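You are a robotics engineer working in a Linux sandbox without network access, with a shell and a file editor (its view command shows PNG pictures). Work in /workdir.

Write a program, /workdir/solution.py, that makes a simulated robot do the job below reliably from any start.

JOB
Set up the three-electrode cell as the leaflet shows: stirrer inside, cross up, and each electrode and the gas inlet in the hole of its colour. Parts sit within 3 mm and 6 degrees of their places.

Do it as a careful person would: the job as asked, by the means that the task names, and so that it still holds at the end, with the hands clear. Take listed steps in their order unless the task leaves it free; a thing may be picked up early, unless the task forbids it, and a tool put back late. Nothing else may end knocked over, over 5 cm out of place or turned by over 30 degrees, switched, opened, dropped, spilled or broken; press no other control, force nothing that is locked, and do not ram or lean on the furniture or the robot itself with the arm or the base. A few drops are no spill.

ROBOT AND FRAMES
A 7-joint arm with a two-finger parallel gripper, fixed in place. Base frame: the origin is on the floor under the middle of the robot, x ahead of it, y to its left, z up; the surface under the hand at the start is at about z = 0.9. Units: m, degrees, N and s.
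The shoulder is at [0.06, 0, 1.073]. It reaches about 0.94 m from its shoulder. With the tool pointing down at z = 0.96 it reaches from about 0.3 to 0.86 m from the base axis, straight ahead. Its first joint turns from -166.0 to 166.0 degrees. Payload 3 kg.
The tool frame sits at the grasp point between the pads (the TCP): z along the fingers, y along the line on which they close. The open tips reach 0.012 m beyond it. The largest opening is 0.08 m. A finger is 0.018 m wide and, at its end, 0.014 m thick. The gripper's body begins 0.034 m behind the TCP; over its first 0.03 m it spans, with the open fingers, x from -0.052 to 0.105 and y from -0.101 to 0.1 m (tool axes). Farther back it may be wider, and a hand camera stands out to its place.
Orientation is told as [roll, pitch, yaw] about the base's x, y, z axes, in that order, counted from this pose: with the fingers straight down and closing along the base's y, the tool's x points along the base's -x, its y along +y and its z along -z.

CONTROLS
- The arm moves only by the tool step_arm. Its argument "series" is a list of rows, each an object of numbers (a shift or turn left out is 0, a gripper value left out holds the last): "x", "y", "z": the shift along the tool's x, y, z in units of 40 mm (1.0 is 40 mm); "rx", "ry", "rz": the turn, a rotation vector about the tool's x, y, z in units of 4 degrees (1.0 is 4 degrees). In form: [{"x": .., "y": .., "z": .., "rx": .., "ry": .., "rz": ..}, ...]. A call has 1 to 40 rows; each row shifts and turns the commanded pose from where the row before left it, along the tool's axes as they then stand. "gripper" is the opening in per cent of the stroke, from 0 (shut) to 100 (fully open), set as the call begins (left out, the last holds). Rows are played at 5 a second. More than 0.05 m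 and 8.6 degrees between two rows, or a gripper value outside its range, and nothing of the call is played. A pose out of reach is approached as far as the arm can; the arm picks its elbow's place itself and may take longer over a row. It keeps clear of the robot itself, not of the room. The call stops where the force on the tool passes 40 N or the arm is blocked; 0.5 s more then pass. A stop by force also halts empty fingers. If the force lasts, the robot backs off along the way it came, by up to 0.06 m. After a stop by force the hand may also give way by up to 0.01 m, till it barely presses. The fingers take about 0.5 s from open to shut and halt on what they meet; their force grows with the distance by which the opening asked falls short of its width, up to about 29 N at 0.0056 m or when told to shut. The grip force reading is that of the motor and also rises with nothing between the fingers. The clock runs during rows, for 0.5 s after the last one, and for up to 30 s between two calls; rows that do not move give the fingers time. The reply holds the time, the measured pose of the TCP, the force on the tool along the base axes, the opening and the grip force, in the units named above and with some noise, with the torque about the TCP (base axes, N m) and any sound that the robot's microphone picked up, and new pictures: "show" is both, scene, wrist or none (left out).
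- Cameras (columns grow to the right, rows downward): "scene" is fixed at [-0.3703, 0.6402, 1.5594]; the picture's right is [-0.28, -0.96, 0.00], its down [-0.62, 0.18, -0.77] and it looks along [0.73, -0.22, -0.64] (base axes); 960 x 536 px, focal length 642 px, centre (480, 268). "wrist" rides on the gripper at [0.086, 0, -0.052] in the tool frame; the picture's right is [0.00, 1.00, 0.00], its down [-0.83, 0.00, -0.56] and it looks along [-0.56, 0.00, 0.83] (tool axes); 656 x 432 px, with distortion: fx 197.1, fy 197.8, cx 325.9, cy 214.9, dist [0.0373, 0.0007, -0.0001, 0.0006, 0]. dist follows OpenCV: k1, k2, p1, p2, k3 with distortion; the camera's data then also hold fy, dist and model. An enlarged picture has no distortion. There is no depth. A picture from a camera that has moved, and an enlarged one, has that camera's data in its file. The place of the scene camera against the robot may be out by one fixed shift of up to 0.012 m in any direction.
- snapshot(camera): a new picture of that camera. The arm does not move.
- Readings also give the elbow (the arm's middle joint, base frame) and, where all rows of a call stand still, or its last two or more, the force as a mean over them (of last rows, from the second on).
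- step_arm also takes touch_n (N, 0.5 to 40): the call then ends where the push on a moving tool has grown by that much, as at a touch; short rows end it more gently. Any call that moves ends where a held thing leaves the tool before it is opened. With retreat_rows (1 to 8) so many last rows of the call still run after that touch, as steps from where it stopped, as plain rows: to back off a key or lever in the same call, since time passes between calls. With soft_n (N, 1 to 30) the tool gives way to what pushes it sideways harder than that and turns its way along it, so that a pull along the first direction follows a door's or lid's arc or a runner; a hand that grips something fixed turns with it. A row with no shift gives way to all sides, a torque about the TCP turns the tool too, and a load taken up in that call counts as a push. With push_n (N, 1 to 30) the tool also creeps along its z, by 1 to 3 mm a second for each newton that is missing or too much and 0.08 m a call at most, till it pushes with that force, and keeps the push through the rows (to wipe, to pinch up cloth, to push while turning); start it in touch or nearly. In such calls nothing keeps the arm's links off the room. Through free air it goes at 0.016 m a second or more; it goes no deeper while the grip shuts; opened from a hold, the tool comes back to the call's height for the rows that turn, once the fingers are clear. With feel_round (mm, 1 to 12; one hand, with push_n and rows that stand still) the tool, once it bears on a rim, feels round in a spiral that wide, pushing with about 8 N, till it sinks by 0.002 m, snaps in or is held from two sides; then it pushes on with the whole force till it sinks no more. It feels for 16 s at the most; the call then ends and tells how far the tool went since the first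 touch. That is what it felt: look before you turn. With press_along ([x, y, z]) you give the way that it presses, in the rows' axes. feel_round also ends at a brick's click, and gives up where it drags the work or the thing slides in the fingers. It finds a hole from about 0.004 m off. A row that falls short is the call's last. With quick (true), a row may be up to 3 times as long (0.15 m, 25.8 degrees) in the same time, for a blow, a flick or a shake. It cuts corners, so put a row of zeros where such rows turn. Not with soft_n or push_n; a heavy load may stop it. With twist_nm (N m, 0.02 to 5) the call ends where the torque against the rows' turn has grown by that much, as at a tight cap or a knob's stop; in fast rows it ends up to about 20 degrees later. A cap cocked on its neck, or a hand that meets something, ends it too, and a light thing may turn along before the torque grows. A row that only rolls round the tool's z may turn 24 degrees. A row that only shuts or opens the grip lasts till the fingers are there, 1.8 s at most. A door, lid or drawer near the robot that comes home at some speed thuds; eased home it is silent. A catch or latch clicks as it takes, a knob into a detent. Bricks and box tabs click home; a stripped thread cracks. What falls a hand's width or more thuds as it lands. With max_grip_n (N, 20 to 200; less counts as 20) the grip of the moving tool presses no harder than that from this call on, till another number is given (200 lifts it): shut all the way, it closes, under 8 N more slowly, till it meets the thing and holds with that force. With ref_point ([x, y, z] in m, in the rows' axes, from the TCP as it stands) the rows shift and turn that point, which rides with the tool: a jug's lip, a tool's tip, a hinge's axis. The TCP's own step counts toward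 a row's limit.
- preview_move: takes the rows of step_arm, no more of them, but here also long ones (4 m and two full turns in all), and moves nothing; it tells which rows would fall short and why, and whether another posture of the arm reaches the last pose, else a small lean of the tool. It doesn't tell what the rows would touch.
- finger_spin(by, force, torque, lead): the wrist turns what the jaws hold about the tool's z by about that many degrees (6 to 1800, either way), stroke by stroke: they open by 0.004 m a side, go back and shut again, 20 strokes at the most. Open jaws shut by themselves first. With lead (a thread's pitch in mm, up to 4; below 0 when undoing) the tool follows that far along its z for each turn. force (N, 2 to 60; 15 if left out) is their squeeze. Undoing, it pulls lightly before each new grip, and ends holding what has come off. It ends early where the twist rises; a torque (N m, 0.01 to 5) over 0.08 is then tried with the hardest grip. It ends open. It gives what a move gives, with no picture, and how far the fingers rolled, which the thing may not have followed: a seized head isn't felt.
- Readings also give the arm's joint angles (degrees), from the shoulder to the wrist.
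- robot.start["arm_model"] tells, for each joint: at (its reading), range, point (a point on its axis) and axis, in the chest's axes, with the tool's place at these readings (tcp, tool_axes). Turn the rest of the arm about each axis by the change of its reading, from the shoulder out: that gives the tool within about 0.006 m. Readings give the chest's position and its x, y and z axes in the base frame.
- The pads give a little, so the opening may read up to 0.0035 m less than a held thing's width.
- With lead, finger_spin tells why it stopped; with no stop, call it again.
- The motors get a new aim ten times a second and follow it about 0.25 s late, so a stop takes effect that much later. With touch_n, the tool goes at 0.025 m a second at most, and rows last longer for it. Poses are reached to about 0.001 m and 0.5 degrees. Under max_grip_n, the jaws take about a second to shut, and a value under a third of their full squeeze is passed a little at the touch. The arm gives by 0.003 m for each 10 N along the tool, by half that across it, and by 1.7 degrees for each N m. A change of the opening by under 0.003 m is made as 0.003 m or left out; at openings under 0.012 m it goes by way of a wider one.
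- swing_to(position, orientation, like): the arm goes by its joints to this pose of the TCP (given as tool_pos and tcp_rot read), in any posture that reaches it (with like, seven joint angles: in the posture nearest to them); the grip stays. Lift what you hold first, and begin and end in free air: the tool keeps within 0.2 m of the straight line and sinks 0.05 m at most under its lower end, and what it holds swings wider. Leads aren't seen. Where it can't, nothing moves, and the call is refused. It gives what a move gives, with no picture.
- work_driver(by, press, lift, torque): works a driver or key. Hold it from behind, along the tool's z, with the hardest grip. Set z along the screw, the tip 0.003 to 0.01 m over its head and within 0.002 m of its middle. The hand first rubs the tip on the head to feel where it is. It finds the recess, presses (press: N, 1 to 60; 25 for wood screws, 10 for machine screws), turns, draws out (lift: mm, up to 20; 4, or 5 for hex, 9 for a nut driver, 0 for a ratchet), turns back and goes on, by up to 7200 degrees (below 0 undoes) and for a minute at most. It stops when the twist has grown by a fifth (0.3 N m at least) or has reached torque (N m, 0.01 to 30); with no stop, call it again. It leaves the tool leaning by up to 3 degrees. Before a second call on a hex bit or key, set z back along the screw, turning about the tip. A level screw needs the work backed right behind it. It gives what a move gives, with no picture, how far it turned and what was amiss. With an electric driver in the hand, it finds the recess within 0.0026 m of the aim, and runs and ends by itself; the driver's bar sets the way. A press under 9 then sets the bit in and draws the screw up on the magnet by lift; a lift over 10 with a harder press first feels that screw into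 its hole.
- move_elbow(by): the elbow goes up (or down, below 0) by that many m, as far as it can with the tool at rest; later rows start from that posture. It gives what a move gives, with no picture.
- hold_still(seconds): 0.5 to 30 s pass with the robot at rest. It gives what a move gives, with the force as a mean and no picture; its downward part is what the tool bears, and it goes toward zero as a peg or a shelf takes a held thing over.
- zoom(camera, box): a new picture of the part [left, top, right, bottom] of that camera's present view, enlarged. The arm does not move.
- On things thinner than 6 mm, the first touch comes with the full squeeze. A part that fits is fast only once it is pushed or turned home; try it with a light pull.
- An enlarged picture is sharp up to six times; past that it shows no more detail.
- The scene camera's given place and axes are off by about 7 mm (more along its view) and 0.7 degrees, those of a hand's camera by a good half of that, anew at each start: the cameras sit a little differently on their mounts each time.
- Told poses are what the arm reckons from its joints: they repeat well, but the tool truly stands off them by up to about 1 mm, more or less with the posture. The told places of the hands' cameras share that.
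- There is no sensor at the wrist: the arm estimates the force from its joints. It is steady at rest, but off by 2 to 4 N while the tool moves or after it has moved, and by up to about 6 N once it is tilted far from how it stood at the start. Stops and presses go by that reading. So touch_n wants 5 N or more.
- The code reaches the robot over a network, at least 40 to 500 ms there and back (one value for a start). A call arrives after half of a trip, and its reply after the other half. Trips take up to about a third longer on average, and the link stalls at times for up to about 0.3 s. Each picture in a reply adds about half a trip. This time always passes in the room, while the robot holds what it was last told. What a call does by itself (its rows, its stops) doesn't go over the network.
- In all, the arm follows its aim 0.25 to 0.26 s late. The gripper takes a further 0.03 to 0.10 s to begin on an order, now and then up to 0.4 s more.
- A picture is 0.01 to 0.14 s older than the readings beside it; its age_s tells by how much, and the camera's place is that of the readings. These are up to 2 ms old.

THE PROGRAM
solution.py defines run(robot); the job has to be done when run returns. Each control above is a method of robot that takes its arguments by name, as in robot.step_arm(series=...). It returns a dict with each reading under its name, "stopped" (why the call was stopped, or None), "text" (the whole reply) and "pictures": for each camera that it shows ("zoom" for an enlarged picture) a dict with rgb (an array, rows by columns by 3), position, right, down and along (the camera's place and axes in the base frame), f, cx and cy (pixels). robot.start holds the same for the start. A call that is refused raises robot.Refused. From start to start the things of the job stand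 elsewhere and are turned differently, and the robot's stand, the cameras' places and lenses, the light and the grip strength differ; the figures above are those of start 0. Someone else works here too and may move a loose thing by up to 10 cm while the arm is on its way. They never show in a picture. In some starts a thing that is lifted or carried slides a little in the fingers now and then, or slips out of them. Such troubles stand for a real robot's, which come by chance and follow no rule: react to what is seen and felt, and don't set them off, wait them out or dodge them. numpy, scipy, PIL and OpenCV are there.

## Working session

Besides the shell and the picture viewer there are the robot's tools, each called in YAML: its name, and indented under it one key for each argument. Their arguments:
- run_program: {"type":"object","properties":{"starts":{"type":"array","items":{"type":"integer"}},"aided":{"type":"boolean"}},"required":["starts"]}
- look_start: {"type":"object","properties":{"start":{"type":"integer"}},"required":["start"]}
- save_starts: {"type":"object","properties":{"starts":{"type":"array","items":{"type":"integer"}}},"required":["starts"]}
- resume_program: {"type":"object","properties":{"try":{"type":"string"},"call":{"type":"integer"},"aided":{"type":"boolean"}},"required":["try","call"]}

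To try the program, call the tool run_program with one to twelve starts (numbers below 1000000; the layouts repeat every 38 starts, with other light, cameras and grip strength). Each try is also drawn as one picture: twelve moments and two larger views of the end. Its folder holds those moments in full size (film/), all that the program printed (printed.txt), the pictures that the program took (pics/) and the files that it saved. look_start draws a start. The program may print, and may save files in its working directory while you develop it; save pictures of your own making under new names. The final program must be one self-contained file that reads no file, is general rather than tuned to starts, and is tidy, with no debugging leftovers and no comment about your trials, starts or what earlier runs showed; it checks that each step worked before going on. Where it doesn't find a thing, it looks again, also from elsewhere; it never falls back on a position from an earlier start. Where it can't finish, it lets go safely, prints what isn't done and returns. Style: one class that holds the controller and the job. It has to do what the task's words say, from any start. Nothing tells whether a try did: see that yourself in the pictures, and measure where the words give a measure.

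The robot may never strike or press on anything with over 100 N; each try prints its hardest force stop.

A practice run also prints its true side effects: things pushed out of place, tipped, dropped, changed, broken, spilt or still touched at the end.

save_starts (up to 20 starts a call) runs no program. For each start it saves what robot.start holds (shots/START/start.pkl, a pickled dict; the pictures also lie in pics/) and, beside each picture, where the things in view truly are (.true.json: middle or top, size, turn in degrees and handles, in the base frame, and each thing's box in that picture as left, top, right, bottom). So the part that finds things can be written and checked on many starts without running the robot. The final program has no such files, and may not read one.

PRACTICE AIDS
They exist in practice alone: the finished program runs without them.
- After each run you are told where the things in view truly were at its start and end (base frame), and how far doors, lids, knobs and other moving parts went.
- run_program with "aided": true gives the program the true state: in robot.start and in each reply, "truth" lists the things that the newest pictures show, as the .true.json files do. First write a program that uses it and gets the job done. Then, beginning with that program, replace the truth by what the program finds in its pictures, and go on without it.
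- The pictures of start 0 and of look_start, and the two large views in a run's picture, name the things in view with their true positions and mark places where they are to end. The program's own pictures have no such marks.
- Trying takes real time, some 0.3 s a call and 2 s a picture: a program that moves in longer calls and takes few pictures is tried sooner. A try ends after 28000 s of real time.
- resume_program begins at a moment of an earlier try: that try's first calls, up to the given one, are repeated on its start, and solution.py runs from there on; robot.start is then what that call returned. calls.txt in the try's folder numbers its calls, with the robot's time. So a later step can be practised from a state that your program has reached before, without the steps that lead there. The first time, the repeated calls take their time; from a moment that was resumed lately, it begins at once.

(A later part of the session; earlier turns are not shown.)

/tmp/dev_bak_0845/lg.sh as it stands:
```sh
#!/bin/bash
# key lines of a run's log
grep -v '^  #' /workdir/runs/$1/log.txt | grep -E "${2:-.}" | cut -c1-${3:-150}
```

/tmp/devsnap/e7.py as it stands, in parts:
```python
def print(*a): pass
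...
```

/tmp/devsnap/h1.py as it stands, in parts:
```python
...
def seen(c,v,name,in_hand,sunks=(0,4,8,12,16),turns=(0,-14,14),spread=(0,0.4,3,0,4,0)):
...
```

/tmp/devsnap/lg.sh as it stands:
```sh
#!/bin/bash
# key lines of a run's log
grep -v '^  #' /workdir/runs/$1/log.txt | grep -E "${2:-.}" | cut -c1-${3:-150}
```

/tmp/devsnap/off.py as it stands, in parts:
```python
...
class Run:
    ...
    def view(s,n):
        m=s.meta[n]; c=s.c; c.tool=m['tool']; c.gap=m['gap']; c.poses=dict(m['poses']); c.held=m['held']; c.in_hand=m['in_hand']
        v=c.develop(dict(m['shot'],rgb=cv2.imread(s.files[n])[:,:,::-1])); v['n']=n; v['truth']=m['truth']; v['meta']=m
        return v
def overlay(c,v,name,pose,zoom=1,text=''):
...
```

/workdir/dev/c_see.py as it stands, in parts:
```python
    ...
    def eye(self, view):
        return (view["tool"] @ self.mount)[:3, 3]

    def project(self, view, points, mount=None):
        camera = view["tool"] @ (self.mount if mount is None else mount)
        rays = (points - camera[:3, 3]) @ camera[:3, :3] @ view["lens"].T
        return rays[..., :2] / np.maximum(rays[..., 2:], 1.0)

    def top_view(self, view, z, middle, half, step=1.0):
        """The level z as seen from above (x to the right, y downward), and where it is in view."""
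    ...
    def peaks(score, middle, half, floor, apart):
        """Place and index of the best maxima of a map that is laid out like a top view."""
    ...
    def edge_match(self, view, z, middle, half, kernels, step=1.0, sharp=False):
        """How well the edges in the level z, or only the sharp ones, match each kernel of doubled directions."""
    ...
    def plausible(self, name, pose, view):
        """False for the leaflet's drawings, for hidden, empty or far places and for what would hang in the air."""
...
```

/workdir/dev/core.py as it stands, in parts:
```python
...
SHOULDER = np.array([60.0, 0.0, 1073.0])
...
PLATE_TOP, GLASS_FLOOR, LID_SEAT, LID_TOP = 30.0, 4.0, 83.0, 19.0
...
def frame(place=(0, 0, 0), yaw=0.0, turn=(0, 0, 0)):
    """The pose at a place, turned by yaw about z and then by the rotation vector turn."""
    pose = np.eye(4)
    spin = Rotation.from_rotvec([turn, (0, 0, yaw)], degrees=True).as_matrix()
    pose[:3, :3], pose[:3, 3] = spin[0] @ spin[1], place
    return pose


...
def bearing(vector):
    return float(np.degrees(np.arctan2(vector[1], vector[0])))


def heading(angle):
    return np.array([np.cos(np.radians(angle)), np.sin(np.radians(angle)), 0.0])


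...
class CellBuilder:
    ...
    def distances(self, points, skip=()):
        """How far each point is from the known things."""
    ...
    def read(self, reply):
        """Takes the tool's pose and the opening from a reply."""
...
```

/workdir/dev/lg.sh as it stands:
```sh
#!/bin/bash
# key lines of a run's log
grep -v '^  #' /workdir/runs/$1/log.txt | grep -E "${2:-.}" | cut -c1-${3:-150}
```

run_program:
  starts: [1043,1045,1046,1048,1051]
  aided: true

```text
start 1043: the program ran to its end; ended at 698 s after 269 calls; force stops 0; side effects: none; picture: runs/068_start1043/film.png
truly, at the start (base frame, m): cell stand middle [0.397, 0.519, 0.957], turned 23.0 degrees; glass cell middle [0.296, 0.686, 0.93], turned -42.0 degrees; stirrer disc middle [0.139, 0.569, 0.907], turned -48.0 degrees; cell lid middle [0.229, 0.61, 0.909], turned -25.0 degrees; reference electrode middle [0.445, 0.377, 0.953], turned -45.0 degrees; working electrode middle [0.474, 0.348, 0.953], turned -45.0 degrees; gas inlet middle [0.502, 0.32, 0.954], turned -45.0 degrees; counter electrode middle [0.53, 0.292, 0.953], turned -45.0 degrees; electrode holder middle [0.488, 0.334, 0.93], turned -45.0 degrees
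truly, at the end (base frame, m): cell stand middle [0.397, 0.519, 0.957], turned 23.0 degrees; glass cell middle [0.4, 0.513, 0.96], turned -143.0 degrees; stirrer disc middle [0.466, 0.615, 0.911], turned -176.0 degrees; cell lid middle [0.229, 0.61, 0.909], turned -25.0 degrees; reference electrode middle [0.445, 0.377, 0.953], turned -45.0 degrees; working electrode middle [0.474, 0.348, 0.953], turned -45.0 degrees; gas inlet middle [0.502, 0.32, 0.954], turned -45.0 degrees; counter electrode middle [0.53, 0.292, 0.953], turned -45.0 degrees; electrode holder middle [0.488, 0.334, 0.93], turned -45.0 degrees; electrode cell leaflet middle [0.586, 0.655, 1.033], turned -39.0 degrees
Trouble: the glass is not where it was.
Trouble: test drop.
Trouble: the stirrer is not where it was.
Trouble: there is no room to grip the stirrer.
Trouble: the stirrer is not where it was.
Trouble: there is no room to grip the stirrer.
Not in place: stirrer, lid, gas inlet, reference electrode, counter electrode, working electrode.
cpu 319 t 698 calls 269

start 1045: the program ran to its end; ended at 661 s after 352 calls; force stops 0; side effects: none; picture: runs/068_start1045/film.png
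truly, at the start (base frame, m): cell stand middle [0.427, 0.494, 0.957], turned 40.0 degrees; glass cell middle [0.303, 0.616, 0.93], turned -60.0 degrees; stirrer disc middle [0.315, 0.407, 0.907], turned 91.0 degrees; cell lid middle [0.207, 0.529, 0.909], turned 97.0 degrees; reference electrode middle [0.477, 0.345, 0.953], turned -44.0 degrees; working electrode middle [0.506, 0.317, 0.953], turned -44.0 degrees; gas inlet middle [0.535, 0.289, 0.954], turned -44.0 degrees; counter electrode middle [0.563, 0.261, 0.953], turned -44.0 degrees; lid rest middle [0.243, 0.695, 0.903], turned -45.0 degrees
truly, at the end (base frame, m): cell stand middle [0.427, 0.494, 0.957], turned 40.0 degrees; glass cell middle [0.432, 0.489, 0.96], turned -153.0 degrees; stirrer disc middle [0.432, 0.489, 0.94], turned -139.0 degrees; cell lid middle [0.422, 0.5, 0.992], turned 41.0 degrees; reference electrode middle [0.415, 0.49, 0.995], turned 7.0 degrees; working electrode middle [0.431, 0.472, 0.995], turned -8.0 degrees; gas inlet middle [0.433, 0.506, 0.996], turned 72.0 degrees; counter electrode middle [0.449, 0.488, 0.995], turned 52.0 degrees; electrode holder middle [0.52, 0.303, 0.93], turned -44.0 degrees; electrode cell leaflet middle [0.632, 0.619, 1.033], turned -48.0 degrees
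Trouble: test drop.
relay stirrer
Trouble: the stirrer is not where it was.
The cell is set up.
cpu 94 t 661 calls 352

start 1046: the program ran to its end; ended at 455 s after 269 calls; force stops 0; side effects: none; picture: runs/068_start1046/film.png
truly, at the start (base frame, m): cell stand middle [0.25, 0.402, 0.957], turned 175.0 degrees; glass cell middle [0.183, 0.616, 0.93], turned 58.0 degrees; stirrer disc middle [0.003, 0.594, 0.907], turned 109.0 degrees; cell lid middle [0.129, 0.509, 0.909], turned 97.0 degrees; reference electrode middle [0.35, 0.509, 0.953], turned -45.0 degrees; working electrode middle [0.378, 0.481, 0.953], turned -45.0 degrees; gas inlet middle [0.406, 0.453, 0.954], turned -45.0 degrees; counter electrode middle [0.434, 0.425, 0.953], turned -45.0 degrees; electrode holder middle [0.392, 0.467, 0.93], turned -45.0 degrees
truly, at the end (base frame, m): cell stand middle [0.25, 0.402, 0.957], turned 175.0 degrees; glass cell middle [0.25, 0.409, 0.96], turned 53.0 degrees; stirrer disc middle [0.25, 0.408, 0.94], turned 85.0 degrees; cell lid middle [0.248, 0.394, 0.992], turned 176.0 degrees; reference electrode middle [0.26, 0.396, 0.995], turned -139.0 degrees; working electrode middle [0.262, 0.419, 0.995], turned -74.0 degrees; gas inlet middle [0.236, 0.397, 0.996], turned 50.0 degrees; counter electrode middle [0.238, 0.421, 0.995], turned -11.0 degrees; electrode holder middle [0.392, 0.467, 0.93], turned -45.0 degrees; electrode cell leaflet middle [0.471, 0.665, 1.033], turned -59.0 degrees
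Trouble: test drop.
The cell is set up.
cpu 36 t 455 calls 269

start 1048: the program ran to its end; ended at 464 s after 283 calls; force stops 0; side effects: none; picture: runs/068_start1048/film.png
truly, at the start (base frame, m): cell stand middle [0.302, 0.502, 0.957], turned 25.0 degrees; glass cell middle [0.417, 0.302, 0.93], turned 30.0 degrees; stirrer disc middle [0.399, 0.428, 0.907], turned 168.0 degrees; cell lid middle [0.393, 0.806, 0.912], turned -64.0 degrees; reference electrode middle [0.469, 0.455, 0.953], turned -44.0 degrees; working electrode middle [0.498, 0.427, 0.953], turned -44.0 degrees; gas inlet middle [0.526, 0.4, 0.954], turned -44.0 degrees; counter electrode middle [0.555, 0.372, 0.953], turned -44.0 degrees
truly, at the end (base frame, m): cell stand middle [0.302, 0.502, 0.957], turned 25.0 degrees; glass cell middle [0.305, 0.495, 0.96], turned 59.0 degrees; stirrer disc middle [0.304, 0.495, 0.94], turned 24.0 degrees; cell lid middle [0.299, 0.509, 0.992], turned 23.0 degrees; reference electrode middle [0.289, 0.501, 0.995], turned -120.0 degrees; working electrode middle [0.298, 0.479, 0.995], turned -26.0 degrees; gas inlet middle [0.311, 0.51, 0.996], turned -70.0 degrees; counter electrode middle [0.32, 0.488, 0.995], turned 24.0 degrees; electrode holder middle [0.512, 0.414, 0.93], turned -44.0 degrees; lid rest middle [0.356, 0.715, 0.903], turned -33.0 degrees; electrode cell leaflet middle [0.636, 0.534, 1.033], turned -46.0 degrees
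Trouble: test drop.
not in lid
The cell is set up.
cpu 40 t 464 calls 283

start 1051: the program ran to its end; ended at 668 s after 245 calls; force stops 0; side effects: none; picture: runs/068_start1051/film.png
truly, at the start (base frame, m): cell stand middle [0.541, 0.535, 0.957], turned 130.0 degrees; glass cell middle [0.384, 0.428, 0.93], turned -11.0 degrees; stirrer disc middle [0.352, 0.633, 0.907], turned 36.0 degrees; cell lid middle [0.307, 0.72, 0.915], turned -105.0 degrees; reference electrode middle [0.641, 0.389, 0.953], turned -52.0 degrees; working electrode middle [0.665, 0.358, 0.953], turned -52.0 degrees; gas inlet middle [0.69, 0.326, 0.954], turned -52.0 degrees; counter electrode middle [0.715, 0.295, 0.953], turned -52.0 degrees
truly, at the end (base frame, m): cell stand middle [0.541, 0.535, 0.957], turned 130.0 degrees; glass cell middle [0.547, 0.539, 0.96], turned -1.0 degrees; stirrer disc middle [0.444, 0.603, 0.91], turned 23.0 degrees; cell lid middle [0.307, 0.72, 0.915], turned -105.0 degrees; reference electrode middle [0.641, 0.389, 0.953], turned -52.0 degrees; working electrode middle [0.665, 0.358, 0.953], turned -52.0 degrees; gas inlet middle [0.69, 0.326, 0.954], turned -52.0 degrees; counter electrode middle [0.715, 0.295, 0.953], turned -52.0 degrees; electrode holder middle [0.678, 0.342, 0.93], turned -52.0 degrees
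Trouble: test drop.
Trouble: the stirrer is not where it was.
Trouble: there is no room to grip the stirrer.
Trouble: the stirrer is not where it was.
Trouble: there is no room to grip the stirrer.
Not in place: stirrer, lid, gas inlet, reference electrode, counter electrode, working electrode.
cpu 316 t 668 calls 245
```

```bash
cd /workdir/dev; ./lg.sh 068_start1043 | sed -n '/test drop/,$p' | head -60; echo; ./lg.sh 068_start1051 | sed -n '/test drop/,$p' | head -50; echo;  ./lg.sh 068_start1045 | sed -n '/test drop/,$p' | head -50
```

```text
PRINT Trouble: test drop.
===== stirrer
spot stand [89, 90, 91, 92] 4 ERR -0.7 0.4 0.4 a0.5 lean 0.0/0
spot stirrer [89, 90, 91, 92] 226 ERR -442.3 -20.0 3.3 a29.7 lean 19.7/90
spot lid [89, 90, 91, 92] 6 ERR -2.0 2.5 -4.2 a-0.3 lean 0.3/0
spot yellow [89, 90, 91, 92] 5 ERR -1.3 0.7 0.4 lean 0.0/0
spot blue [89, 90, 91, 92] 6 ERR -0.6 0.5 0.4 lean 0.0/0
spot red [89, 90, 91, 92] 5 ERR -1.3 0.4 0.4 lean 0.0/0
spot green [89, 90, 91, 92] 6 ERR -1.4 1.1 0.4 lean 0.0/0
spot stirrer [95] 14 ERR None
PRINT Trouble: the stirrer is not where it was.
===== stirrer
spot stand [105, 106, 107, 108] 4 ERR -0.7 0.4 0.4 a0.6 lean 0.0/0
spot stirrer [105, 106, 107, 108] 221 ERR None
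spot lid [105, 106, 107, 108] 6 ERR -2.4 2.4 -4.2 a-0.3 lean 0.4/0
spot yellow [105, 106, 107, 108] 5 ERR -0.9 0.4 0.4 lean 0.0/0
spot blue [105, 106, 107, 108] 6 ERR -0.4 0.2 0.4 lean 0.0/0
spot red [105, 106, 107, 108] 5 ERR -0.9 0.1 0.4 lean 0.0/0
spot green [105, 106, 107, 108] 6 ERR -1.1 0.8 0.4 lean 0.0/0
spot stirrer [111] 14 ERR None
PRINT Trouble: the stirrer is not where it was.
===== stirrer
spot stand [121, 122, 123, 124] 4 ERR -1.1 0.7 0.4 a0.5 lean 0.0/0
spot stirrer [121, 122, 123, 124] 224 ERR None
spot lid [121, 122, 123, 124] 6 ERR -2.5 2.8 -3.6 a-0.3 lean 0.3/0
spot yellow [121, 122, 123, 124] 5 ERR -1.6 0.8 0.4 lean 0.0/0
spot blue [121, 122, 123, 124] 6 ERR -0.9 0.6 0.4 lean 0.0/0
spot red [121, 122, 123, 124] 5 ERR -1.7 0.5 0.4 lean 0.0/0
spot green [121, 122, 123, 124] 6 ERR -1.7 1.2 0.4 lean 0.0/0
spot stirrer [127] 1 ERR None
PRINT Trouble: the stirrer is not where it was.
===== stirrer
spot stand [137, 138, 139, 140] 4 ERR -0.7 0.9 0.4 a0.5 lean 0.0/0
spot stirrer [137, 138, 139, 140] 236 ERR None
spot lid [137, 138, 139, 140] 6 ERR -2.0 3.0 -3.8 a-0.4 lean 0.3/0
spot yellow [137, 138, 139, 140] 5 ERR -0.9 0.7 0.4 lean 0.0/0
spot blue [137, 138, 139, 140] 6 ERR -0.3 0.6 0.4 lean 0.0/0
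spot red [137, 138, 139, 140] 5 ERR -1.0 0.5 0.4 lean 0.0/0
spot green [137, 138, 139, 140] 6 ERR -1.2 1.2 0.4 lean 0.0/0
spot stirrer [143] 5 ERR None
fit lying stirrer [145, 147, 149] share 0.42 moved [-0.3  0.3  0.1] ERR -1.4 7.1 13.5 a-1.1 lean 90.0/90
PRINT Trouble: there is no room to grip the stirrer.
===== stirrer
spot stand [154, 155, 156, 157] 4 ERR -0.6 1.1 0.4 a0.6 lean 0.0/0
spot stirrer [154, 155, 156, 157] 8 ERR None
spot stirrer [154, 155, 156, 157] 237 ERR None
spot lid [154, 155, 156, 157] 6 ERR -2.2 2.8 -3.5 a-0.3 lean 0.4/0
spot yellow [154, 155, 156, 157] 5 ERR -0.8 0.8 0.4 lean 0.0/0
spot blue [154, 155, 156, 157] 6 ERR -0.2 0.7 0.4 lean 0.0/0
spot red [154, 155, 156, 157] 5 ERR -0.7 0.5 0.4 lean 0.0/0
spot green [154, 155, 156, 157] 6 ERR -1.0 1.2 0.4 lean 0.0/0
spot stirrer [160] 4 ERR None
fit lying stirrer [162, 164, 166] share 0.36 moved [-0.1  0.7 -0.5] ERR -1.4 7.2 12.9 a-1.7 lean 90.0/90
PRINT Trouble: there is no room to grip the stirrer.
===== stirrer
spot stand [171, 172, 173, 174] 4 ERR -0.8 1.6 0.4 a0.5 lean 0.0/0
spot stirrer [171, 172, 173, 174] 8 ERR None
spot stirrer [171, 172, 173, 174] 220 ERR None
spot lid [171, 172, 173, 174] 6 ERR -2.3 3.4 -3.4 a-0.3 lean 0.4/0
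spot yellow [171, 172, 173, 174] 5 ERR -1.3 1.0 0.4 lean 0.0/0

PRINT Trouble: test drop.
===== stirrer
spot stand [74, 75, 76, 77] 4 ERR 2.1 -1.3 0.4 a-0.4 lean 0.0/0
spot stirrer [75, 76, 77] 216 ERR None
spot lid [74, 75, 76, 77] 5 ERR 2.1 4.9 -4.5 a-0.4 lean 0.4/0
spot yellow [74, 75, 76, 77] 5 ERR 2.0 -1.7 0.4 lean 0.0/0
spot blue [74, 75, 76, 77] 5 ERR 1.2 -1.3 0.4 lean 0.0/0
spot red [74, 75, 76, 77] 5 ERR 1.6 -2.3 0.4 lean 0.0/0
spot green [74, 75, 76, 77] 5 ERR 2.0 -2.0 0.4 lean 0.0/0
spot stirrer [80] 6 ERR None
PRINT Trouble: the stirrer is not where it was.
===== stirrer
spot stand [90, 91, 92, 93] 4 ERR 2.7 -0.4 0.4 a-0.5 lean 0.0/0
spot stirrer [91, 92, 93] 216 ERR None
spot lid [90, 91, 92, 93] 5 ERR 2.4 5.4 -3.6 a-0.4 lean 0.5/0
spot yellow [90, 91, 92, 93] 5 ERR 2.8 -1.4 0.4 lean 0.0/0
spot blue [90, 91, 92, 93] 5 ERR 2.0 -0.9 0.4 lean 0.0/0
spot red [90, 91, 92, 93] 5 ERR 2.4 -2.1 0.4 lean 0.0/0
spot green [90, 91, 92, 93] 5 ERR 2.8 -1.6 0.4 lean 0.0/0
spot stirrer [96] 15 ERR None
PRINT Trouble: the stirrer is not where it was.
===== stirrer
spot stand [106, 107, 108, 109] 4 ERR 2.9 -0.8 0.4 a-0.4 lean 0.0/0
spot stirrer [107, 108, 109] 216 ERR None
spot lid [106, 107, 108, 109] 5 ERR 2.2 4.4 -3.5 a-0.3 lean 0.4/0
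spot yellow [106, 107, 108, 109] 5 ERR 3.1 -1.5 0.4 lean 0.0/0
spot blue [106, 107, 108, 109] 5 ERR 2.2 -1.1 0.4 lean 0.0/0
spot red [106, 107, 108, 109] 5 ERR 2.8 -2.2 0.4 lean 0.0/0
spot green [106, 107, 108, 109] 5 ERR 3.1 -1.8 0.4 lean 0.0/0
spot stirrer [112] 13 ERR None
fit lying stirrer [114, 116, 118] share 0.21 moved [3.4 1.4 2.3] ERR 359.5 -157.9 53.0 a35.7 lean 120.0/120
PRINT Trouble: there is no room to grip the stirrer.
===== stirrer
spot stand [121, 122, 123, 124] 4 ERR 3.2 -1.1 0.4 a-0.3 lean 0.0/0
spot stirrer [121, 122, 123, 124] 6 ERR None
spot stirrer [122, 123, 124] 216 ERR None
spot lid [121, 122, 123, 124] 5 ERR 2.8 3.8 -4.3 a-0.3 lean 0.4/0
spot yellow [121, 122, 123, 124] 5 ERR 3.8 -1.7 0.4 lean 0.0/0
spot blue [121, 122, 123, 124] 5 ERR 2.7 -1.3 0.4 lean 0.0/0
spot red [121, 122, 123, 124] 5 ERR 3.6 -2.3 0.4 lean 0.0/0
spot green [121, 122, 123, 124] 5 ERR 3.7 -1.9 0.4 lean 0.0/0
spot stirrer [127] 16 ERR None
PRINT Trouble: the stirrer is not where it was.
===== stirrer
spot stand [137, 138, 139, 140] 4 ERR 2.6 -0.8 0.4 a-0.5 lean 0.0/0
spot stirrer [138, 139, 140] 216 ERR None
spot lid [137, 138, 139, 140] 5 ERR 2.5 5.2 -3.7 a-0.4 lean 0.4/0
spot yellow [137, 138, 139, 140] 5 ERR 2.1 -1.6 0.4 lean 0.0/0
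spot blue [137, 138, 139, 140] 5 ERR 1.5 -1.2 0.4 lean 0.0/0
spot red [137, 138, 139, 140] 5 ERR 1.8 -2.3 0.4 lean 0.0/0

PRINT Trouble: test drop.
===== stirrer
spot stand [72, 73, 74, 75] 4 ERR -1.0 0.3 0.6 a0.3 lean 0.0/0
spot stirrer [72, 73, 74, 75] 248 ERR None
spot lid [72, 73, 74, 75] 6 ERR -2.3 1.2 -2.5 a-0.1 lean 1.1/0
spot yellow [72, 73, 74, 75] 6 ERR -1.0 0.1 0.6 lean 0.0/0
spot blue [72, 73, 74, 75] 6 ERR -0.9 -0.3 0.6 lean 0.0/0
spot red [72, 73, 74, 75] 5 ERR -0.3 0.3 0.6 lean 0.0/0
spot green [72, 73, 74, 75] 6 ERR -0.8 -0.1 0.6 lean 0.0/0
spot stirrer [78] 1 ERR None
fit lying stirrer [80, 82, 84] share 0.44 moved [-0.1 -0.3 -0.3] ERR -0.4 0.1 13.3 a3.1 lean 180.0/180
grip stirrer r 486 roll 115 slant 135 40 True room 6.8
stirrer prior ERR -0.4 1.0 13.1 a2.1 lean 180.0/180
PRINT relay stirrer
stirrer prior ERR 0.4 -4.6 19.6 a3.1 lean 119.9/120
===== stirrer
spot stand [106, 107, 108, 109] 4 ERR -0.8 0.5 0.6 a0.1 lean 0.0/0
spot stirrer [106, 107, 108, 109] 5 ERR None
spot stirrer [106, 107, 108, 109] 246 ERR 196.2 76.5 34.6 a40.1 lean 0.0/90
spot lid [106, 107, 108, 109] 6 ERR -2.4 2.2 -3.4 a0.1 lean 0.1/0
spot yellow [106, 107, 108, 109] 6 ERR -1.2 0.2 0.6 lean 0.0/0
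spot blue [106, 107, 108, 109] 6 ERR -0.8 -0.0 0.6 lean 0.0/0
spot red [106, 107, 108, 109] 5 ERR -0.6 0.4 0.6 lean 0.0/0
spot green [106, 107, 108, 109] 6 ERR -1.0 0.0 0.6 lean 0.0/0
spot stirrer [112] 5 ERR None
PRINT Trouble: the stirrer is not where it was.
===== stirrer
spot stand [122, 123, 124, 125] 4 ERR 0.2 -0.2 0.6 a0.1 lean 0.0/0
spot stirrer [122, 123, 124, 125] 257 ERR None
spot lid [122, 123, 124, 125] 5 ERR -0.9 1.6 -3.9 a-0.4 lean 1.5/0
spot yellow [122, 123, 124, 125] 6 ERR -0.1 -0.7 0.6 lean 0.0/0
spot blue [122, 123, 124, 125] 6 ERR 0.2 -0.8 0.6 lean 0.0/0
spot red [122, 123, 124, 125] 6 ERR 0.5 -0.5 0.6 lean 0.0/0
spot green [122, 123, 124, 125] 6 ERR -0.1 -0.7 0.6 lean 0.0/0
spot stirrer [128] 3 ERR None
fit lying stirrer [130, 132, 134] share 0.41 moved [ 0.7 -0.1 -0.1] ERR 0.3 -6.5 15.5 a3.9 lean 90.0/90
grip stirrer r 440 roll 33 slant 45 40 True room 7.0
stirrer prior ERR 0.1 -6.5 14.8 a3.9 lean 90.0/90
PRINT relay stirrer
stirrer prior ERR -1.2 -1.7 5.5 a8.6 lean 25.2/26
===== stirrer
spot stand [155, 156, 157, 158] 4 ERR -0.3 0.0 0.6 a0.2 lean 0.0/0
spot stirrer [155, 156, 157, 158] 6 ERR -0.9 -0.4 6.4 a-0.3 lean 0.0/0
spot lid [155, 156, 157, 158] 6 ERR -1.2 1.6 -3.8 a-0.2 lean 1.9/0
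spot yellow [155, 156, 157, 158] 6 ERR -0.5 -0.4 0.6 lean 0.0/0
spot blue [155, 156, 157, 158] 6 ERR -0.2 -0.6 0.6 lean 0.0/0
spot red [155, 156, 157, 158] 5 ERR 0.2 -0.1 0.6 lean 0.0/0
spot green [155, 156, 157, 158] 6 ERR -0.4 -0.5 0.6 lean 0.0/0
spot stirrer [161] 5 ERR -3.1 -0.2 2.8 a1.1 lean 4.9/0
grip stirrer r 477 roll -4 slant 0 30 True room 14.8
```

```bash
cd /workdir/dev; cat off.py; cat strip.py
```

```text
import sys,types,time,os; sys.path.insert(0,'/workdir/dev')
import numpy as np, cv2, pickle, glob, json
os.system('cd /workdir/dev; cat a_head.py b_init.py d_move.py c_see.py e_job.py > core.py')
exec(compile(open('/workdir/dev/core.py').read(),'/workdir/dev/core.py','exec'))
_d=open('/workdir/dev/z_debug.py').read(); exec(_d[:_d.index('LOG=[]')])
from mont import mont
_rb=types.SimpleNamespace(start=pickle.load(open('/workdir/shots/0/start.pkl','rb')))
class Run:
    def __init__(s,run):
        s.dir=f'/workdir/runs/{run}'; s.meta,s.fits=pickle.load(open(s.dir+'/views.pkl','rb')); s.meta={m['n']:m for m in s.meta}
        s.c=CellBuilder(_rb); last=list(s.meta.values())[-1]; s.c.mount=last['mount']; s.c.white=last['white']; s.c.bench=last['bench']; s.cache={}
        s.files=dict(zip(s.meta,sorted(glob.glob(s.dir+'/pics/*_zoom.png'),key=lambda f:int(f.split('/')[-1].split('_')[0]))[-len(s.meta):]))
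        s.told=list(s.meta.values())[0]['mount']
    def view(s,n):
        m=s.meta[n]; c=s.c; c.tool=m['tool']; c.gap=m['gap']; c.poses=dict(m['poses']); c.held=m['held']; c.in_hand=m['in_hand']
        v=c.develop(dict(m['shot'],rgb=cv2.imread(s.files[n])[:,:,::-1])); v['n']=n; v['truth']=m['truth']; v['meta']=m
        return v
def overlay(c,v,name,pose,zoom=1,text=''):
    im=np.clip(v['rgb']*190,0,255).astype(np.uint8)[:,:,::-1].copy()
    im=cv2.resize(im,None,fx=zoom,fy=zoom,interpolation=cv2.INTER_CUBIC)
    if pose is not None:
        m,w=c.edges(v,name,pose,c.mount,1.6); uv=c.project(v,apply(pose,m[:,:3]))
        for u,a in zip(uv,m):
            ok=abs(a[7])<max(0.8,w/5) and a[8]
            cv2.circle(im,tuple((((u+.5)*zoom-.5)*16).astype(int).tolist()),20,(0,255,0) if ok else (255,0,255),-1,cv2.LINE_AA,4)
    cv2.putText(im,f"{v.get('n','')} {text}",(4,20),0,0.7,(0,0,255),2)
    return im
import cv2,numpy as np,glob,sys
run,a,b=sys.argv[1],int(sys.argv[2]),int(sys.argv[3]); skip=len(sys.argv)>4
import json
fs=sorted(glob.glob(f'/workdir/runs/{run}/pics/*_zoom.png'))
sel=[f for f in fs if a<=int(f.split('/')[-1][:3])<=b and not(skip and json.load(open(f[:-3]+'json'))['position'][2]>1.31)][:25]
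ims=[]
for f in sel:
    im=cv2.resize(cv2.imread(f),(262,173),interpolation=cv2.INTER_AREA); cv2.putText(im,f.split('/')[-1][:3],(4,20),0,.7,(0,0,255),2); ims.append(im)
while len(ims)%5: ims.append(ims[0]*0)
cv2.imwrite('/tmp/m.png',np.vstack([np.hstack(ims[i:i+5]) for i in range(0,len(ims),5)]))
```

```bash
cd /workdir/dev; cat > /tmp/v.py <<'E'
exec(open('/workdir/dev/off.py').read())
ims=[]
for r,ns in (('068_start1043',(143,145,147,149,137,138)),('068_start1051',(74,75,76,77,80,114))):
    R=Run(r)
    for n in ns:
        v=R.view(n); im=overlay(R.c,v,'stirrer',None,1,r[-4:])
        P=1000*np.array(R.meta[list(R.meta)[-1]]['truth']['stirrer disc']['centre'])
        u=R.c.project(v,P); cv2.circle(im,tuple(int(x) for x in u),45,(0,0,255),1)
        ims.append(cv2.resize(im,(480,316),interpolation=cv2.INTER_AREA))
cv2.imwrite('/tmp/m.png',np.vstack([np.hstack(ims[i:i+3]) for i in range(0,12,3)]))
E
python3 /tmp/v.py
```

```text
(no output)
```

View /tmp/m.png

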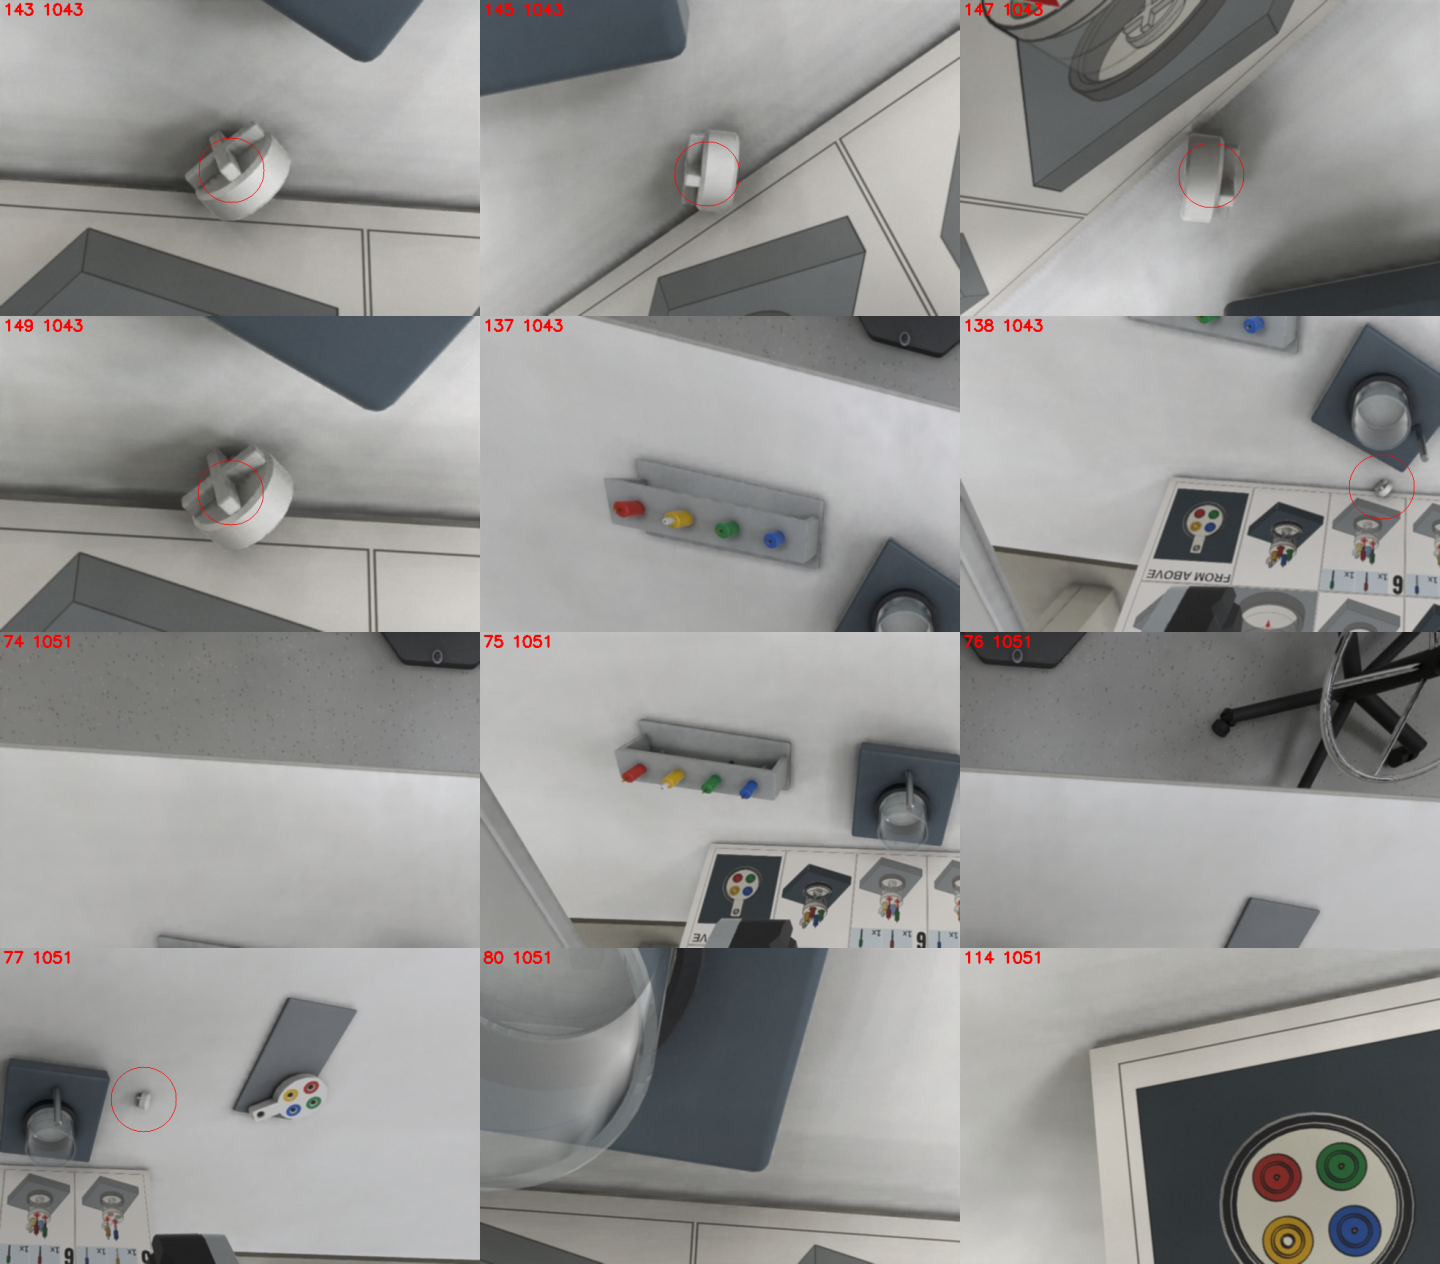

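```bash
cd /workdir/dev; cat > t4.py <<'E'
exec(open('/workdir/dev/off.py').read())
def surveys(R):
    ns=list(R.meta); out=[]
    hi=[n for n in ns if (R.meta[n]['tool']@R.meta[n]['mount'])[2,3]>1320]
    i=0
    while i+3<len(hi):
        if hi[i+3]-hi[i]==3: out.append(hi[i:i+4]); i+=4
        else: i+=1
    return out
CASES=[]
for r in sys.argv[1:]:
    R=Run(r); seen=set()
    S=surveys(R)
    for O in S:
        t=R.meta[O[-1]]['truth']['stirrer disc']
        if t['tilt']<45: continue
        key=(tuple(t['centre']),tuple((R.meta[O[0]]['tool'][:3,3]/30).round()))
        if key in seen: continue
        seen.add(key); CASES.append((r,R,O,t,S))
def setup(R,O,S):
    c=R.c; V=[R.view(n) for n in O]
    c.feet=[p[:2,3] for nm,p in R.meta[S[1][0]]['poses'].items()]; c.handled={'stirrer','glass'}; c.poses.pop('stirrer',None); c.phantoms=[]
    return c,V,SHOULDER+640*heading(bearing(c.eye(V[0])-SHOULDER))
E
cat > t5.py <<'E'
exec(open('t4.py').read())
for r,R,O,t,S in CASES:
    c,V,middle=setup(R,O,S); P=1000*np.array(t['centre']); half=440
    x, y = np.mgrid[-18:19, -18:19][::-1]
    ring = np.exp(-(np.hypot(x, y) - 11) ** 2 / 18 + 2j * np.arctan2(y, x)); F=[]
    for view, z in itertools.product(V, (c.bench, c.bench + PLATE_TOP)):
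        score = c.edge_match(view, z + 9, middle, half, [ring], sharp=True)[0]
        for place, index in c.peaks(score, middle, half, 0.2, 12):
            if c.plausible("stirrer", frame((*place, z)), view): F.append((score[index],*place,z,c.distances(np.array([[*place,z+9]]))[0]))
    F.sort(reverse=True)
    print(r,O[0],t['tilt'],' '.join(f"{'*' if norm(np.array(f[1:3])-P[:2])<12 else ''}{f[0]:.2f}/{f[3]-c.bench:.0f}/{f[4]:.0f}" for f in F[:9]))
E
python3 t5.py 067_start10{43,45,46,48,51} 068_start10{43,45,51}
```

```text
067_start1043 75 180 *0.76/0/44 0.41/0/181 0.40/0/189 0.36/0/118 0.35/30/0 0.34/30/11 0.34/30/11 0.33/30/6 0.32/0/127
067_start1043 80 180 *0.86/0/44 *0.45/0/44 0.45/30/11 *0.42/0/43 0.32/30/11 0.29/0/195 *0.28/0/42 0.27/0/106 0.26/30/0
067_start1043 85 180 *0.77/0/43 0.38/30/11 0.36/0/139 0.32/30/8 0.31/0/180 0.31/0/211 0.30/30/0 0.29/30/11 0.29/0/180
067_start1045 76 180 *0.68/30/11 *0.65/30/11 0.32/30/0 0.32/30/0 0.32/30/11 0.31/30/0 0.31/30/11 0.30/0/114 0.30/0/115
067_start1045 81 180 *0.90/30/11 *0.89/30/11 0.29/30/11 0.29/0/66 0.28/0/66 0.28/30/6 0.26/0/104 0.26/0/66 0.26/30/11
067_start1045 86 180 *0.70/30/11 *0.70/30/11 0.34/30/11 0.32/30/11 0.30/30/0 0.28/0/121 0.28/0/103 0.28/30/0 0.28/30/10
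067_start1046 75 90 *0.43/0/14 0.32/0/141 0.31/30/0 0.31/30/0 0.29/30/11 0.29/30/11 0.28/0/222 0.28/30/11 0.27/30/0
067_start1046 80 90 *0.40/0/16 *0.37/0/17 0.36/0/261 0.36/30/0 0.35/0/264 0.33/0/260 0.30/30/11 0.30/0/179 0.30/30/8
067_start1046 85 90 0.43/0/232 *0.37/0/15 0.36/0/105 0.35/0/230 0.34/30/11 0.33/0/160 0.31/0/106 0.31/30/4 0.31/30/11
067_start1048 73 90 *0.47/0/57 0.34/30/7 0.33/30/7 0.29/30/11 0.29/30/11 0.29/30/11 0.29/30/11 0.28/30/11 0.28/30/11
067_start1048 78 90 0.46/30/11 0.45/30/11 *0.38/0/59 0.31/30/0 0.29/30/0 0.28/30/11 0.27/0/57 0.27/0/35 0.26/0/58
067_start1048 83 90 *0.44/0/59 0.35/30/0 0.33/30/11 0.33/30/0 0.29/30/11 0.27/30/10 0.27/30/11 0.26/30/11 0.26/0/94
067_start1051 73 180 *0.73/0/87 0.37/30/0 0.36/30/11 0.35/30/11 0.33/30/0 0.33/30/0 0.31/30/8 0.31/30/11 0.29/30/11
067_start1051 78 180 *0.75/0/88 0.34/30/0 0.33/30/0 *0.31/0/88 0.29/0/88 0.29/30/0 0.28/0/88 0.26/0/87 0.25/0/73
067_start1051 83 180 *0.69/0/86 0.42/30/0 0.38/30/0 0.27/0/73 0.27/0/87 0.24/0/10 0.23/30/11 0.23/0/44 0.23/30/11
068_start1043 89 90 0.45/0/180 0.39/0/189 0.37/0/118 0.35/30/11 0.34/0/126 0.33/30/11 *0.33/0/6 0.33/30/0 0.31/0/178
068_start1043 154 90 0.40/0/180 0.39/0/188 *0.38/0/5 0.37/0/117 *0.35/0/6 0.35/30/11 0.34/30/5 0.33/30/11 0.33/30/0
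068_start1043 204 90 0.42/0/180 0.39/0/188 *0.36/0/8 0.35/0/118 0.34/30/11 0.34/30/7 0.34/30/0 0.34/30/0 0.33/0/127
068_start1045 72 180 *0.84/0/67 *0.83/0/67 0.33/30/6 0.32/30/0 0.30/30/0 0.30/0/113 0.29/30/11 0.29/30/11 0.28/0/110
068_start1045 106 90 *0.36/0/123 0.32/30/0 0.32/30/11 0.31/30/0 0.30/0/114 0.29/30/0 0.29/0/108 0.29/0/114 0.28/30/11
068_start1051 74 120 0.36/30/11 0.35/30/11 0.34/30/0 0.33/30/0 0.32/30/11 0.32/30/8 0.29/0/73 0.29/30/0 0.28/0/72
```

```bash
cd /workdir/dev; cat > t5.py <<'E'
exec(open('t4.py').read())
def variants(c,view,z,middle,half):
    rgb,seen=c.top_view(view,z+9,middle,half)
    grey=cv2.GaussianBlur(rgb.mean(2),(0,0),0.6); g=grey-cv2.GaussianBlur(grey,(0,0),2.5)
    gx,gy=(cv2.Sobel(g,-1,*o,scale=1/8) for o in ((1,0),(0,1)))
    power,cosine,sine=(cv2.GaussianBlur(p,(0,0),1.0) for p in (gx*gx+gy*gy,gx*gx-gy*gy,2*gx*gy))
    E,C,Sn=(p*seen/(power+0.005**2) for p in (power,cosine,sine))
    r=np.hypot(*np.mgrid[-30:31,-30:31]); K=lambda m:np.float32(m/m.sum()); F=lambda a,k:cv2.filter2D(a,-1,K(k))
    disc,ann=r<13,(r>18)&(r<27)
    iso=F(E,disc)-np.hypot(F(C,disc),F(Sn,disc))
    white=F(np.float32(rgb.min(2)>0.55),r<10)
    out=F(np.float32(np.maximum(E,~seen)),ann)
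    return {'a':F(E,disc)-out,'b':iso-out,'c':(iso-out)*white,'d':(iso-0.6*out)*white}
res={}
for r,R,O,t,S in CASES:
    c,V,middle=setup(R,O,S); P=1000*np.array(t['centre']); half=440; F={}
    for view, z in itertools.product(V, (c.bench, c.bench + PLATE_TOP)):
        for k,score in variants(c,view,z,middle,half).items():
            for place, index in c.peaks(score, middle, half, 0.02, 12):
                if c.plausible("stirrer", frame((*place, z)), view): F.setdefault(k,[]).append((score[index],*place,z,c.distances(np.array([[*place,z+9]]))[0]))
    line_=f"{r[-4:]} {O[0]:3d} {t['tilt']:3d}"
    for k in 'abcd':
        f=F.get(k,[]); tr=[x for x in f if norm(np.array(x[1:3])-P[:2])<14]; fa=[x for x in f if norm(np.array(x[1:3])-P[:2])>=14]
        a=max(tr,default=(0,)*5); b=max(fa,default=(0,)*5)
        line_+=f" | {k} {a[0]:.2f} vs {b[0]:.2f}/{b[3]-c.bench:.0f}/{b[4]:.0f} r{sum(x[0]>a[0] for x in fa)}"
    print(line_)
E
python3 t5.py 067_start10{43,45,46,48,51} 068_start10{43,45,51}
```

```text
1043  75 180 | a 0.60 vs 0.47/30/11 r0 | b 0.59 vs 0.36/30/11 r0 | c 0.58 vs 0.28/0/110 r0 | d 0.67 vs 0.36/0/110 r0
1043  80 180 | a 0.62 vs 0.48/0/215 r0 | b 0.59 vs 0.37/0/217 r0 | c 0.59 vs 0.18/0/206 r0 | d 0.69 vs 0.31/0/207 r0
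1043  85 180 | a 0.65 vs 0.57/0/116 r0 | b 0.62 vs 0.41/0/37 r0 | c 0.61 vs 0.21/0/32 r0 | d 0.68 vs 0.38/0/16 r0
1045  76 180 | a 0.45 vs 0.42/30/11 r0 | b 0.37 vs 0.37/0/57 r0 | c 0.37 vs 0.25/0/117 r0 | d 0.52 vs 0.36/0/117 r0
1045  81 180 | a 0.41 vs 0.37/0/96 r0 | b 0.37 vs 0.27/0/54 r0 | c 0.33 vs 0.16/0/51 r0 | d 0.53 vs 0.32/0/5 r0
1045  86 180 | a 0.43 vs 0.48/0/122 r1 | b 0.31 vs 0.34/30/11 r3 | c 0.31 vs 0.17/30/11 r0 | d 0.47 vs 0.32/0/6 r0
1046  75  90 | a 0.57 vs 0.49/0/155 r0 | b 0.31 vs 0.41/0/158 r3 | c 0.21 vs 0.31/0/225 r2 | d 0.31 vs 0.39/0/225 r2
1046  80  90 | a 0.56 vs 0.47/0/78 r0 | b 0.36 vs 0.34/0/159 r0 | c 0.34 vs 0.29/0/225 r0 | d 0.57 vs 0.37/0/225 r0
1046  85  90 | a 0.57 vs 0.52/0/109 r0 | b 0.36 vs 0.40/0/158 r1 | c 0.25 vs 0.26/0/3 r1 | d 0.34 vs 0.44/0/2 r1
1048  73  90 | a 0.73 vs 0.51/0/39 r0 | b 0.56 vs 0.40/0/50 r0 | c 0.56 vs 0.31/0/40 r0 | d 0.67 vs 0.39/0/39 r0
1048  78  90 | a 0.64 vs 0.55/30/11 r0 | b 0.51 vs 0.39/0/100 r0 | c 0.42 vs 0.23/0/101 r0 | d 0.53 vs 0.30/0/5 r0
1048  83  90 | a 0.75 vs 0.49/0/94 r0 | b 0.59 vs 0.42/0/96 r0 | c 0.57 vs 0.34/0/96 r0 | d 0.67 vs 0.43/0/96 r0
1051  73 180 | a 0.59 vs 0.51/0/98 r0 | b 0.57 vs 0.43/0/100 r0 | c 0.54 vs 0.33/0/78 r0 | d 0.62 vs 0.41/0/77 r0
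1051  78 180 | a 0.64 vs 0.42/0/82 r0 | b 0.58 vs 0.37/0/10 r0 | c 0.58 vs 0.31/0/2 r0 | d 0.67 vs 0.32/0/9 r0
1051  83 180 | a 0.59 vs 0.46/0/98 r0 | b 0.56 vs 0.38/0/97 r0 | c 0.55 vs 0.28/0/81 r0 | d 0.63 vs 0.35/0/81 r0
1043  89  90 | a 0.44 vs 0.47/0/36 r6 | b 0.20 vs 0.42/0/36 r8 | c 0.15 vs 0.30/0/108 r3 | d 0.33 vs 0.38/0/108 r1
1043 154  90 | a 0.44 vs 0.45/0/36 r6 | b 0.15 vs 0.40/0/38 r13 | c 0.13 vs 0.26/0/109 r8 | d 0.34 vs 0.34/0/109 r1
1043 204  90 | a 0.00 vs 0.47/0/34 r38 | b 0.00 vs 0.40/0/36 r30 | c 0.00 vs 0.30/0/107 r22 | d 0.00 vs 0.38/0/107 r20
1045  72 180 | a 0.57 vs 0.41/0/55 r0 | b 0.55 vs 0.34/0/55 r0 | c 0.55 vs 0.22/0/54 r0 | d 0.65 vs 0.35/0/116 r0
1045 106  90 | a 0.63 vs 0.40/0/83 r0 | b 0.33 vs 0.37/0/57 r1 | c 0.29 vs 0.24/0/117 r0 | d 0.40 vs 0.36/0/116 r0
1051  74 120 | a 0.80 vs 0.49/0/99 r0 | b 0.33 vs 0.43/0/99 r4 | c 0.29 vs 0.33/0/78 r2 | d 0.37 vs 0.42/0/78 r2
```

```bash
cd /workdir/dev; sed -i "s|    return {'a':F.*|    a=F(E,disc)-out; m=F(rgb.min(2),r<10); return {'a':a*white,'b':a*np.minimum(m/0.65,1),'c':(F(E,disc)-0.7*out)*np.minimum(m/0.65,1),'d':(F(E,disc)-0.7*out+0.3*iso)*np.minimum(m/0.65,1)}|" t5.py; python3 t5.py 067_start10{43,45,46,48,51} 068_start10{43,45,51}
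```

```text
1043  75 180 | a 0.60 vs 0.41/0/112 r0 | b 0.60 vs 0.44/0/110 r0 | c 0.66 vs 0.54/0/107 r0 | d 0.90 vs 0.67/30/11 r0
1043  80 180 | a 0.62 vs 0.44/0/102 r0 | b 0.62 vs 0.47/0/2 r0 | c 0.69 vs 0.58/0/2 r0 | d 0.93 vs 0.77/0/218 r0
1043  85 180 | a 0.65 vs 0.57/0/116 r0 | b 0.65 vs 0.57/0/116 r0 | c 0.70 vs 0.65/0/116 r0 | d 0.93 vs 0.70/0/116 r0
1045  76 180 | a 0.45 vs 0.39/30/5 r0 | b 0.45 vs 0.39/0/77 r0 | c 0.57 vs 0.52/0/77 r0 | d 0.79 vs 0.66/30/4 r0
1045  81 180 | a 0.41 vs 0.32/0/88 r0 | b 0.41 vs 0.37/0/95 r0 | c 0.55 vs 0.50/0/113 r0 | d 0.80 vs 0.64/0/93 r0
1045  86 180 | a 0.42 vs 0.34/30/9 r0 | b 0.43 vs 0.38/30/10 r0 | c 0.55 vs 0.49/0/115 r0 | d 0.76 vs 0.68/0/115 r0
1046  75  90 | a 0.41 vs 0.46/0/227 r5 | b 0.57 vs 0.48/0/212 r0 | c 0.68 vs 0.61/0/212 r0 | d 0.86 vs 0.79/0/212 r0
1046  80  90 | a 0.54 vs 0.40/0/83 r0 | b 0.56 vs 0.46/0/77 r0 | c 0.67 vs 0.59/0/77 r0 | d 0.86 vs 0.66/0/262 r0
1046  85  90 | a 0.44 vs 0.43/0/75 r0 | b 0.57 vs 0.44/0/124 r0 | c 0.67 vs 0.56/0/30 r0 | d 0.84 vs 0.66/0/215 r0
1048  73  90 | a 0.73 vs 0.43/0/37 r0 | b 0.73 vs 0.49/0/38 r0 | c 0.79 vs 0.61/0/38 r0 | d 1.00 vs 0.73/30/11 r0
1048  78  90 | a 0.58 vs 0.43/0/111 r0 | b 0.64 vs 0.46/30/11 r0 | c 0.74 vs 0.56/30/11 r0 | d 0.99 vs 0.74/30/11 r0
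1048  83  90 | a 0.74 vs 0.43/0/109 r0 | b 0.75 vs 0.48/0/96 r0 | c 0.81 vs 0.56/0/96 r0 | d 1.02 vs 0.76/0/96 r0
1051  73 180 | a 0.58 vs 0.46/0/76 r0 | b 0.59 vs 0.48/0/101 r0 | c 0.65 vs 0.56/30/5 r0 | d 0.87 vs 0.72/0/101 r0
1051  78 180 | a 0.64 vs 0.35/30/4 r0 | b 0.64 vs 0.55/30/3 r0 | c 0.69 vs 0.64/30/3 r0 | d 0.91 vs 0.68/0/6 r0
1051  83 180 | a 0.59 vs 0.40/0/78 r0 | b 0.59 vs 0.46/0/79 r0 | c 0.65 vs 0.52/0/79 r0 | d 0.87 vs 0.69/0/80 r0
1043  89  90 | a 0.00 vs 0.42/0/111 r43 | b 0.43 vs 0.46/0/110 r4 | c 0.58 vs 0.55/0/107 r0 | d 0.79 vs 0.68/0/109 r0
1043 154  90 | a 0.00 vs 0.44/30/5 r43 | b 0.43 vs 0.45/30/5 r3 | c 0.58 vs 0.55/30/5 r0 | d 0.77 vs 0.68/30/4 r0
1043 204  90 | a 0.00 vs 0.44/0/3 r43 | b 0.41 vs 0.46/0/109 r4 | c 0.57 vs 0.57/0/3 r0 | d 0.75 vs 0.68/0/108 r0
1045  72 180 | a 0.57 vs 0.34/0/119 r0 | b 0.57 vs 0.37/0/53 r0 | c 0.65 vs 0.52/30/5 r0 | d 0.89 vs 0.67/0/51 r0
1045 106  90 | a 0.59 vs 0.37/0/119 r0 | b 0.63 vs 0.39/0/117 r0 | c 0.71 vs 0.49/0/76 r0 | d 0.89 vs 0.67/0/52 r0
1051  74 120 | a 0.71 vs 0.46/0/78 r0 | b 0.80 vs 0.47/0/78 r0 | c 0.84 vs 0.56/30/7 r0 | d 0.96 vs 0.71/0/102 r0
```

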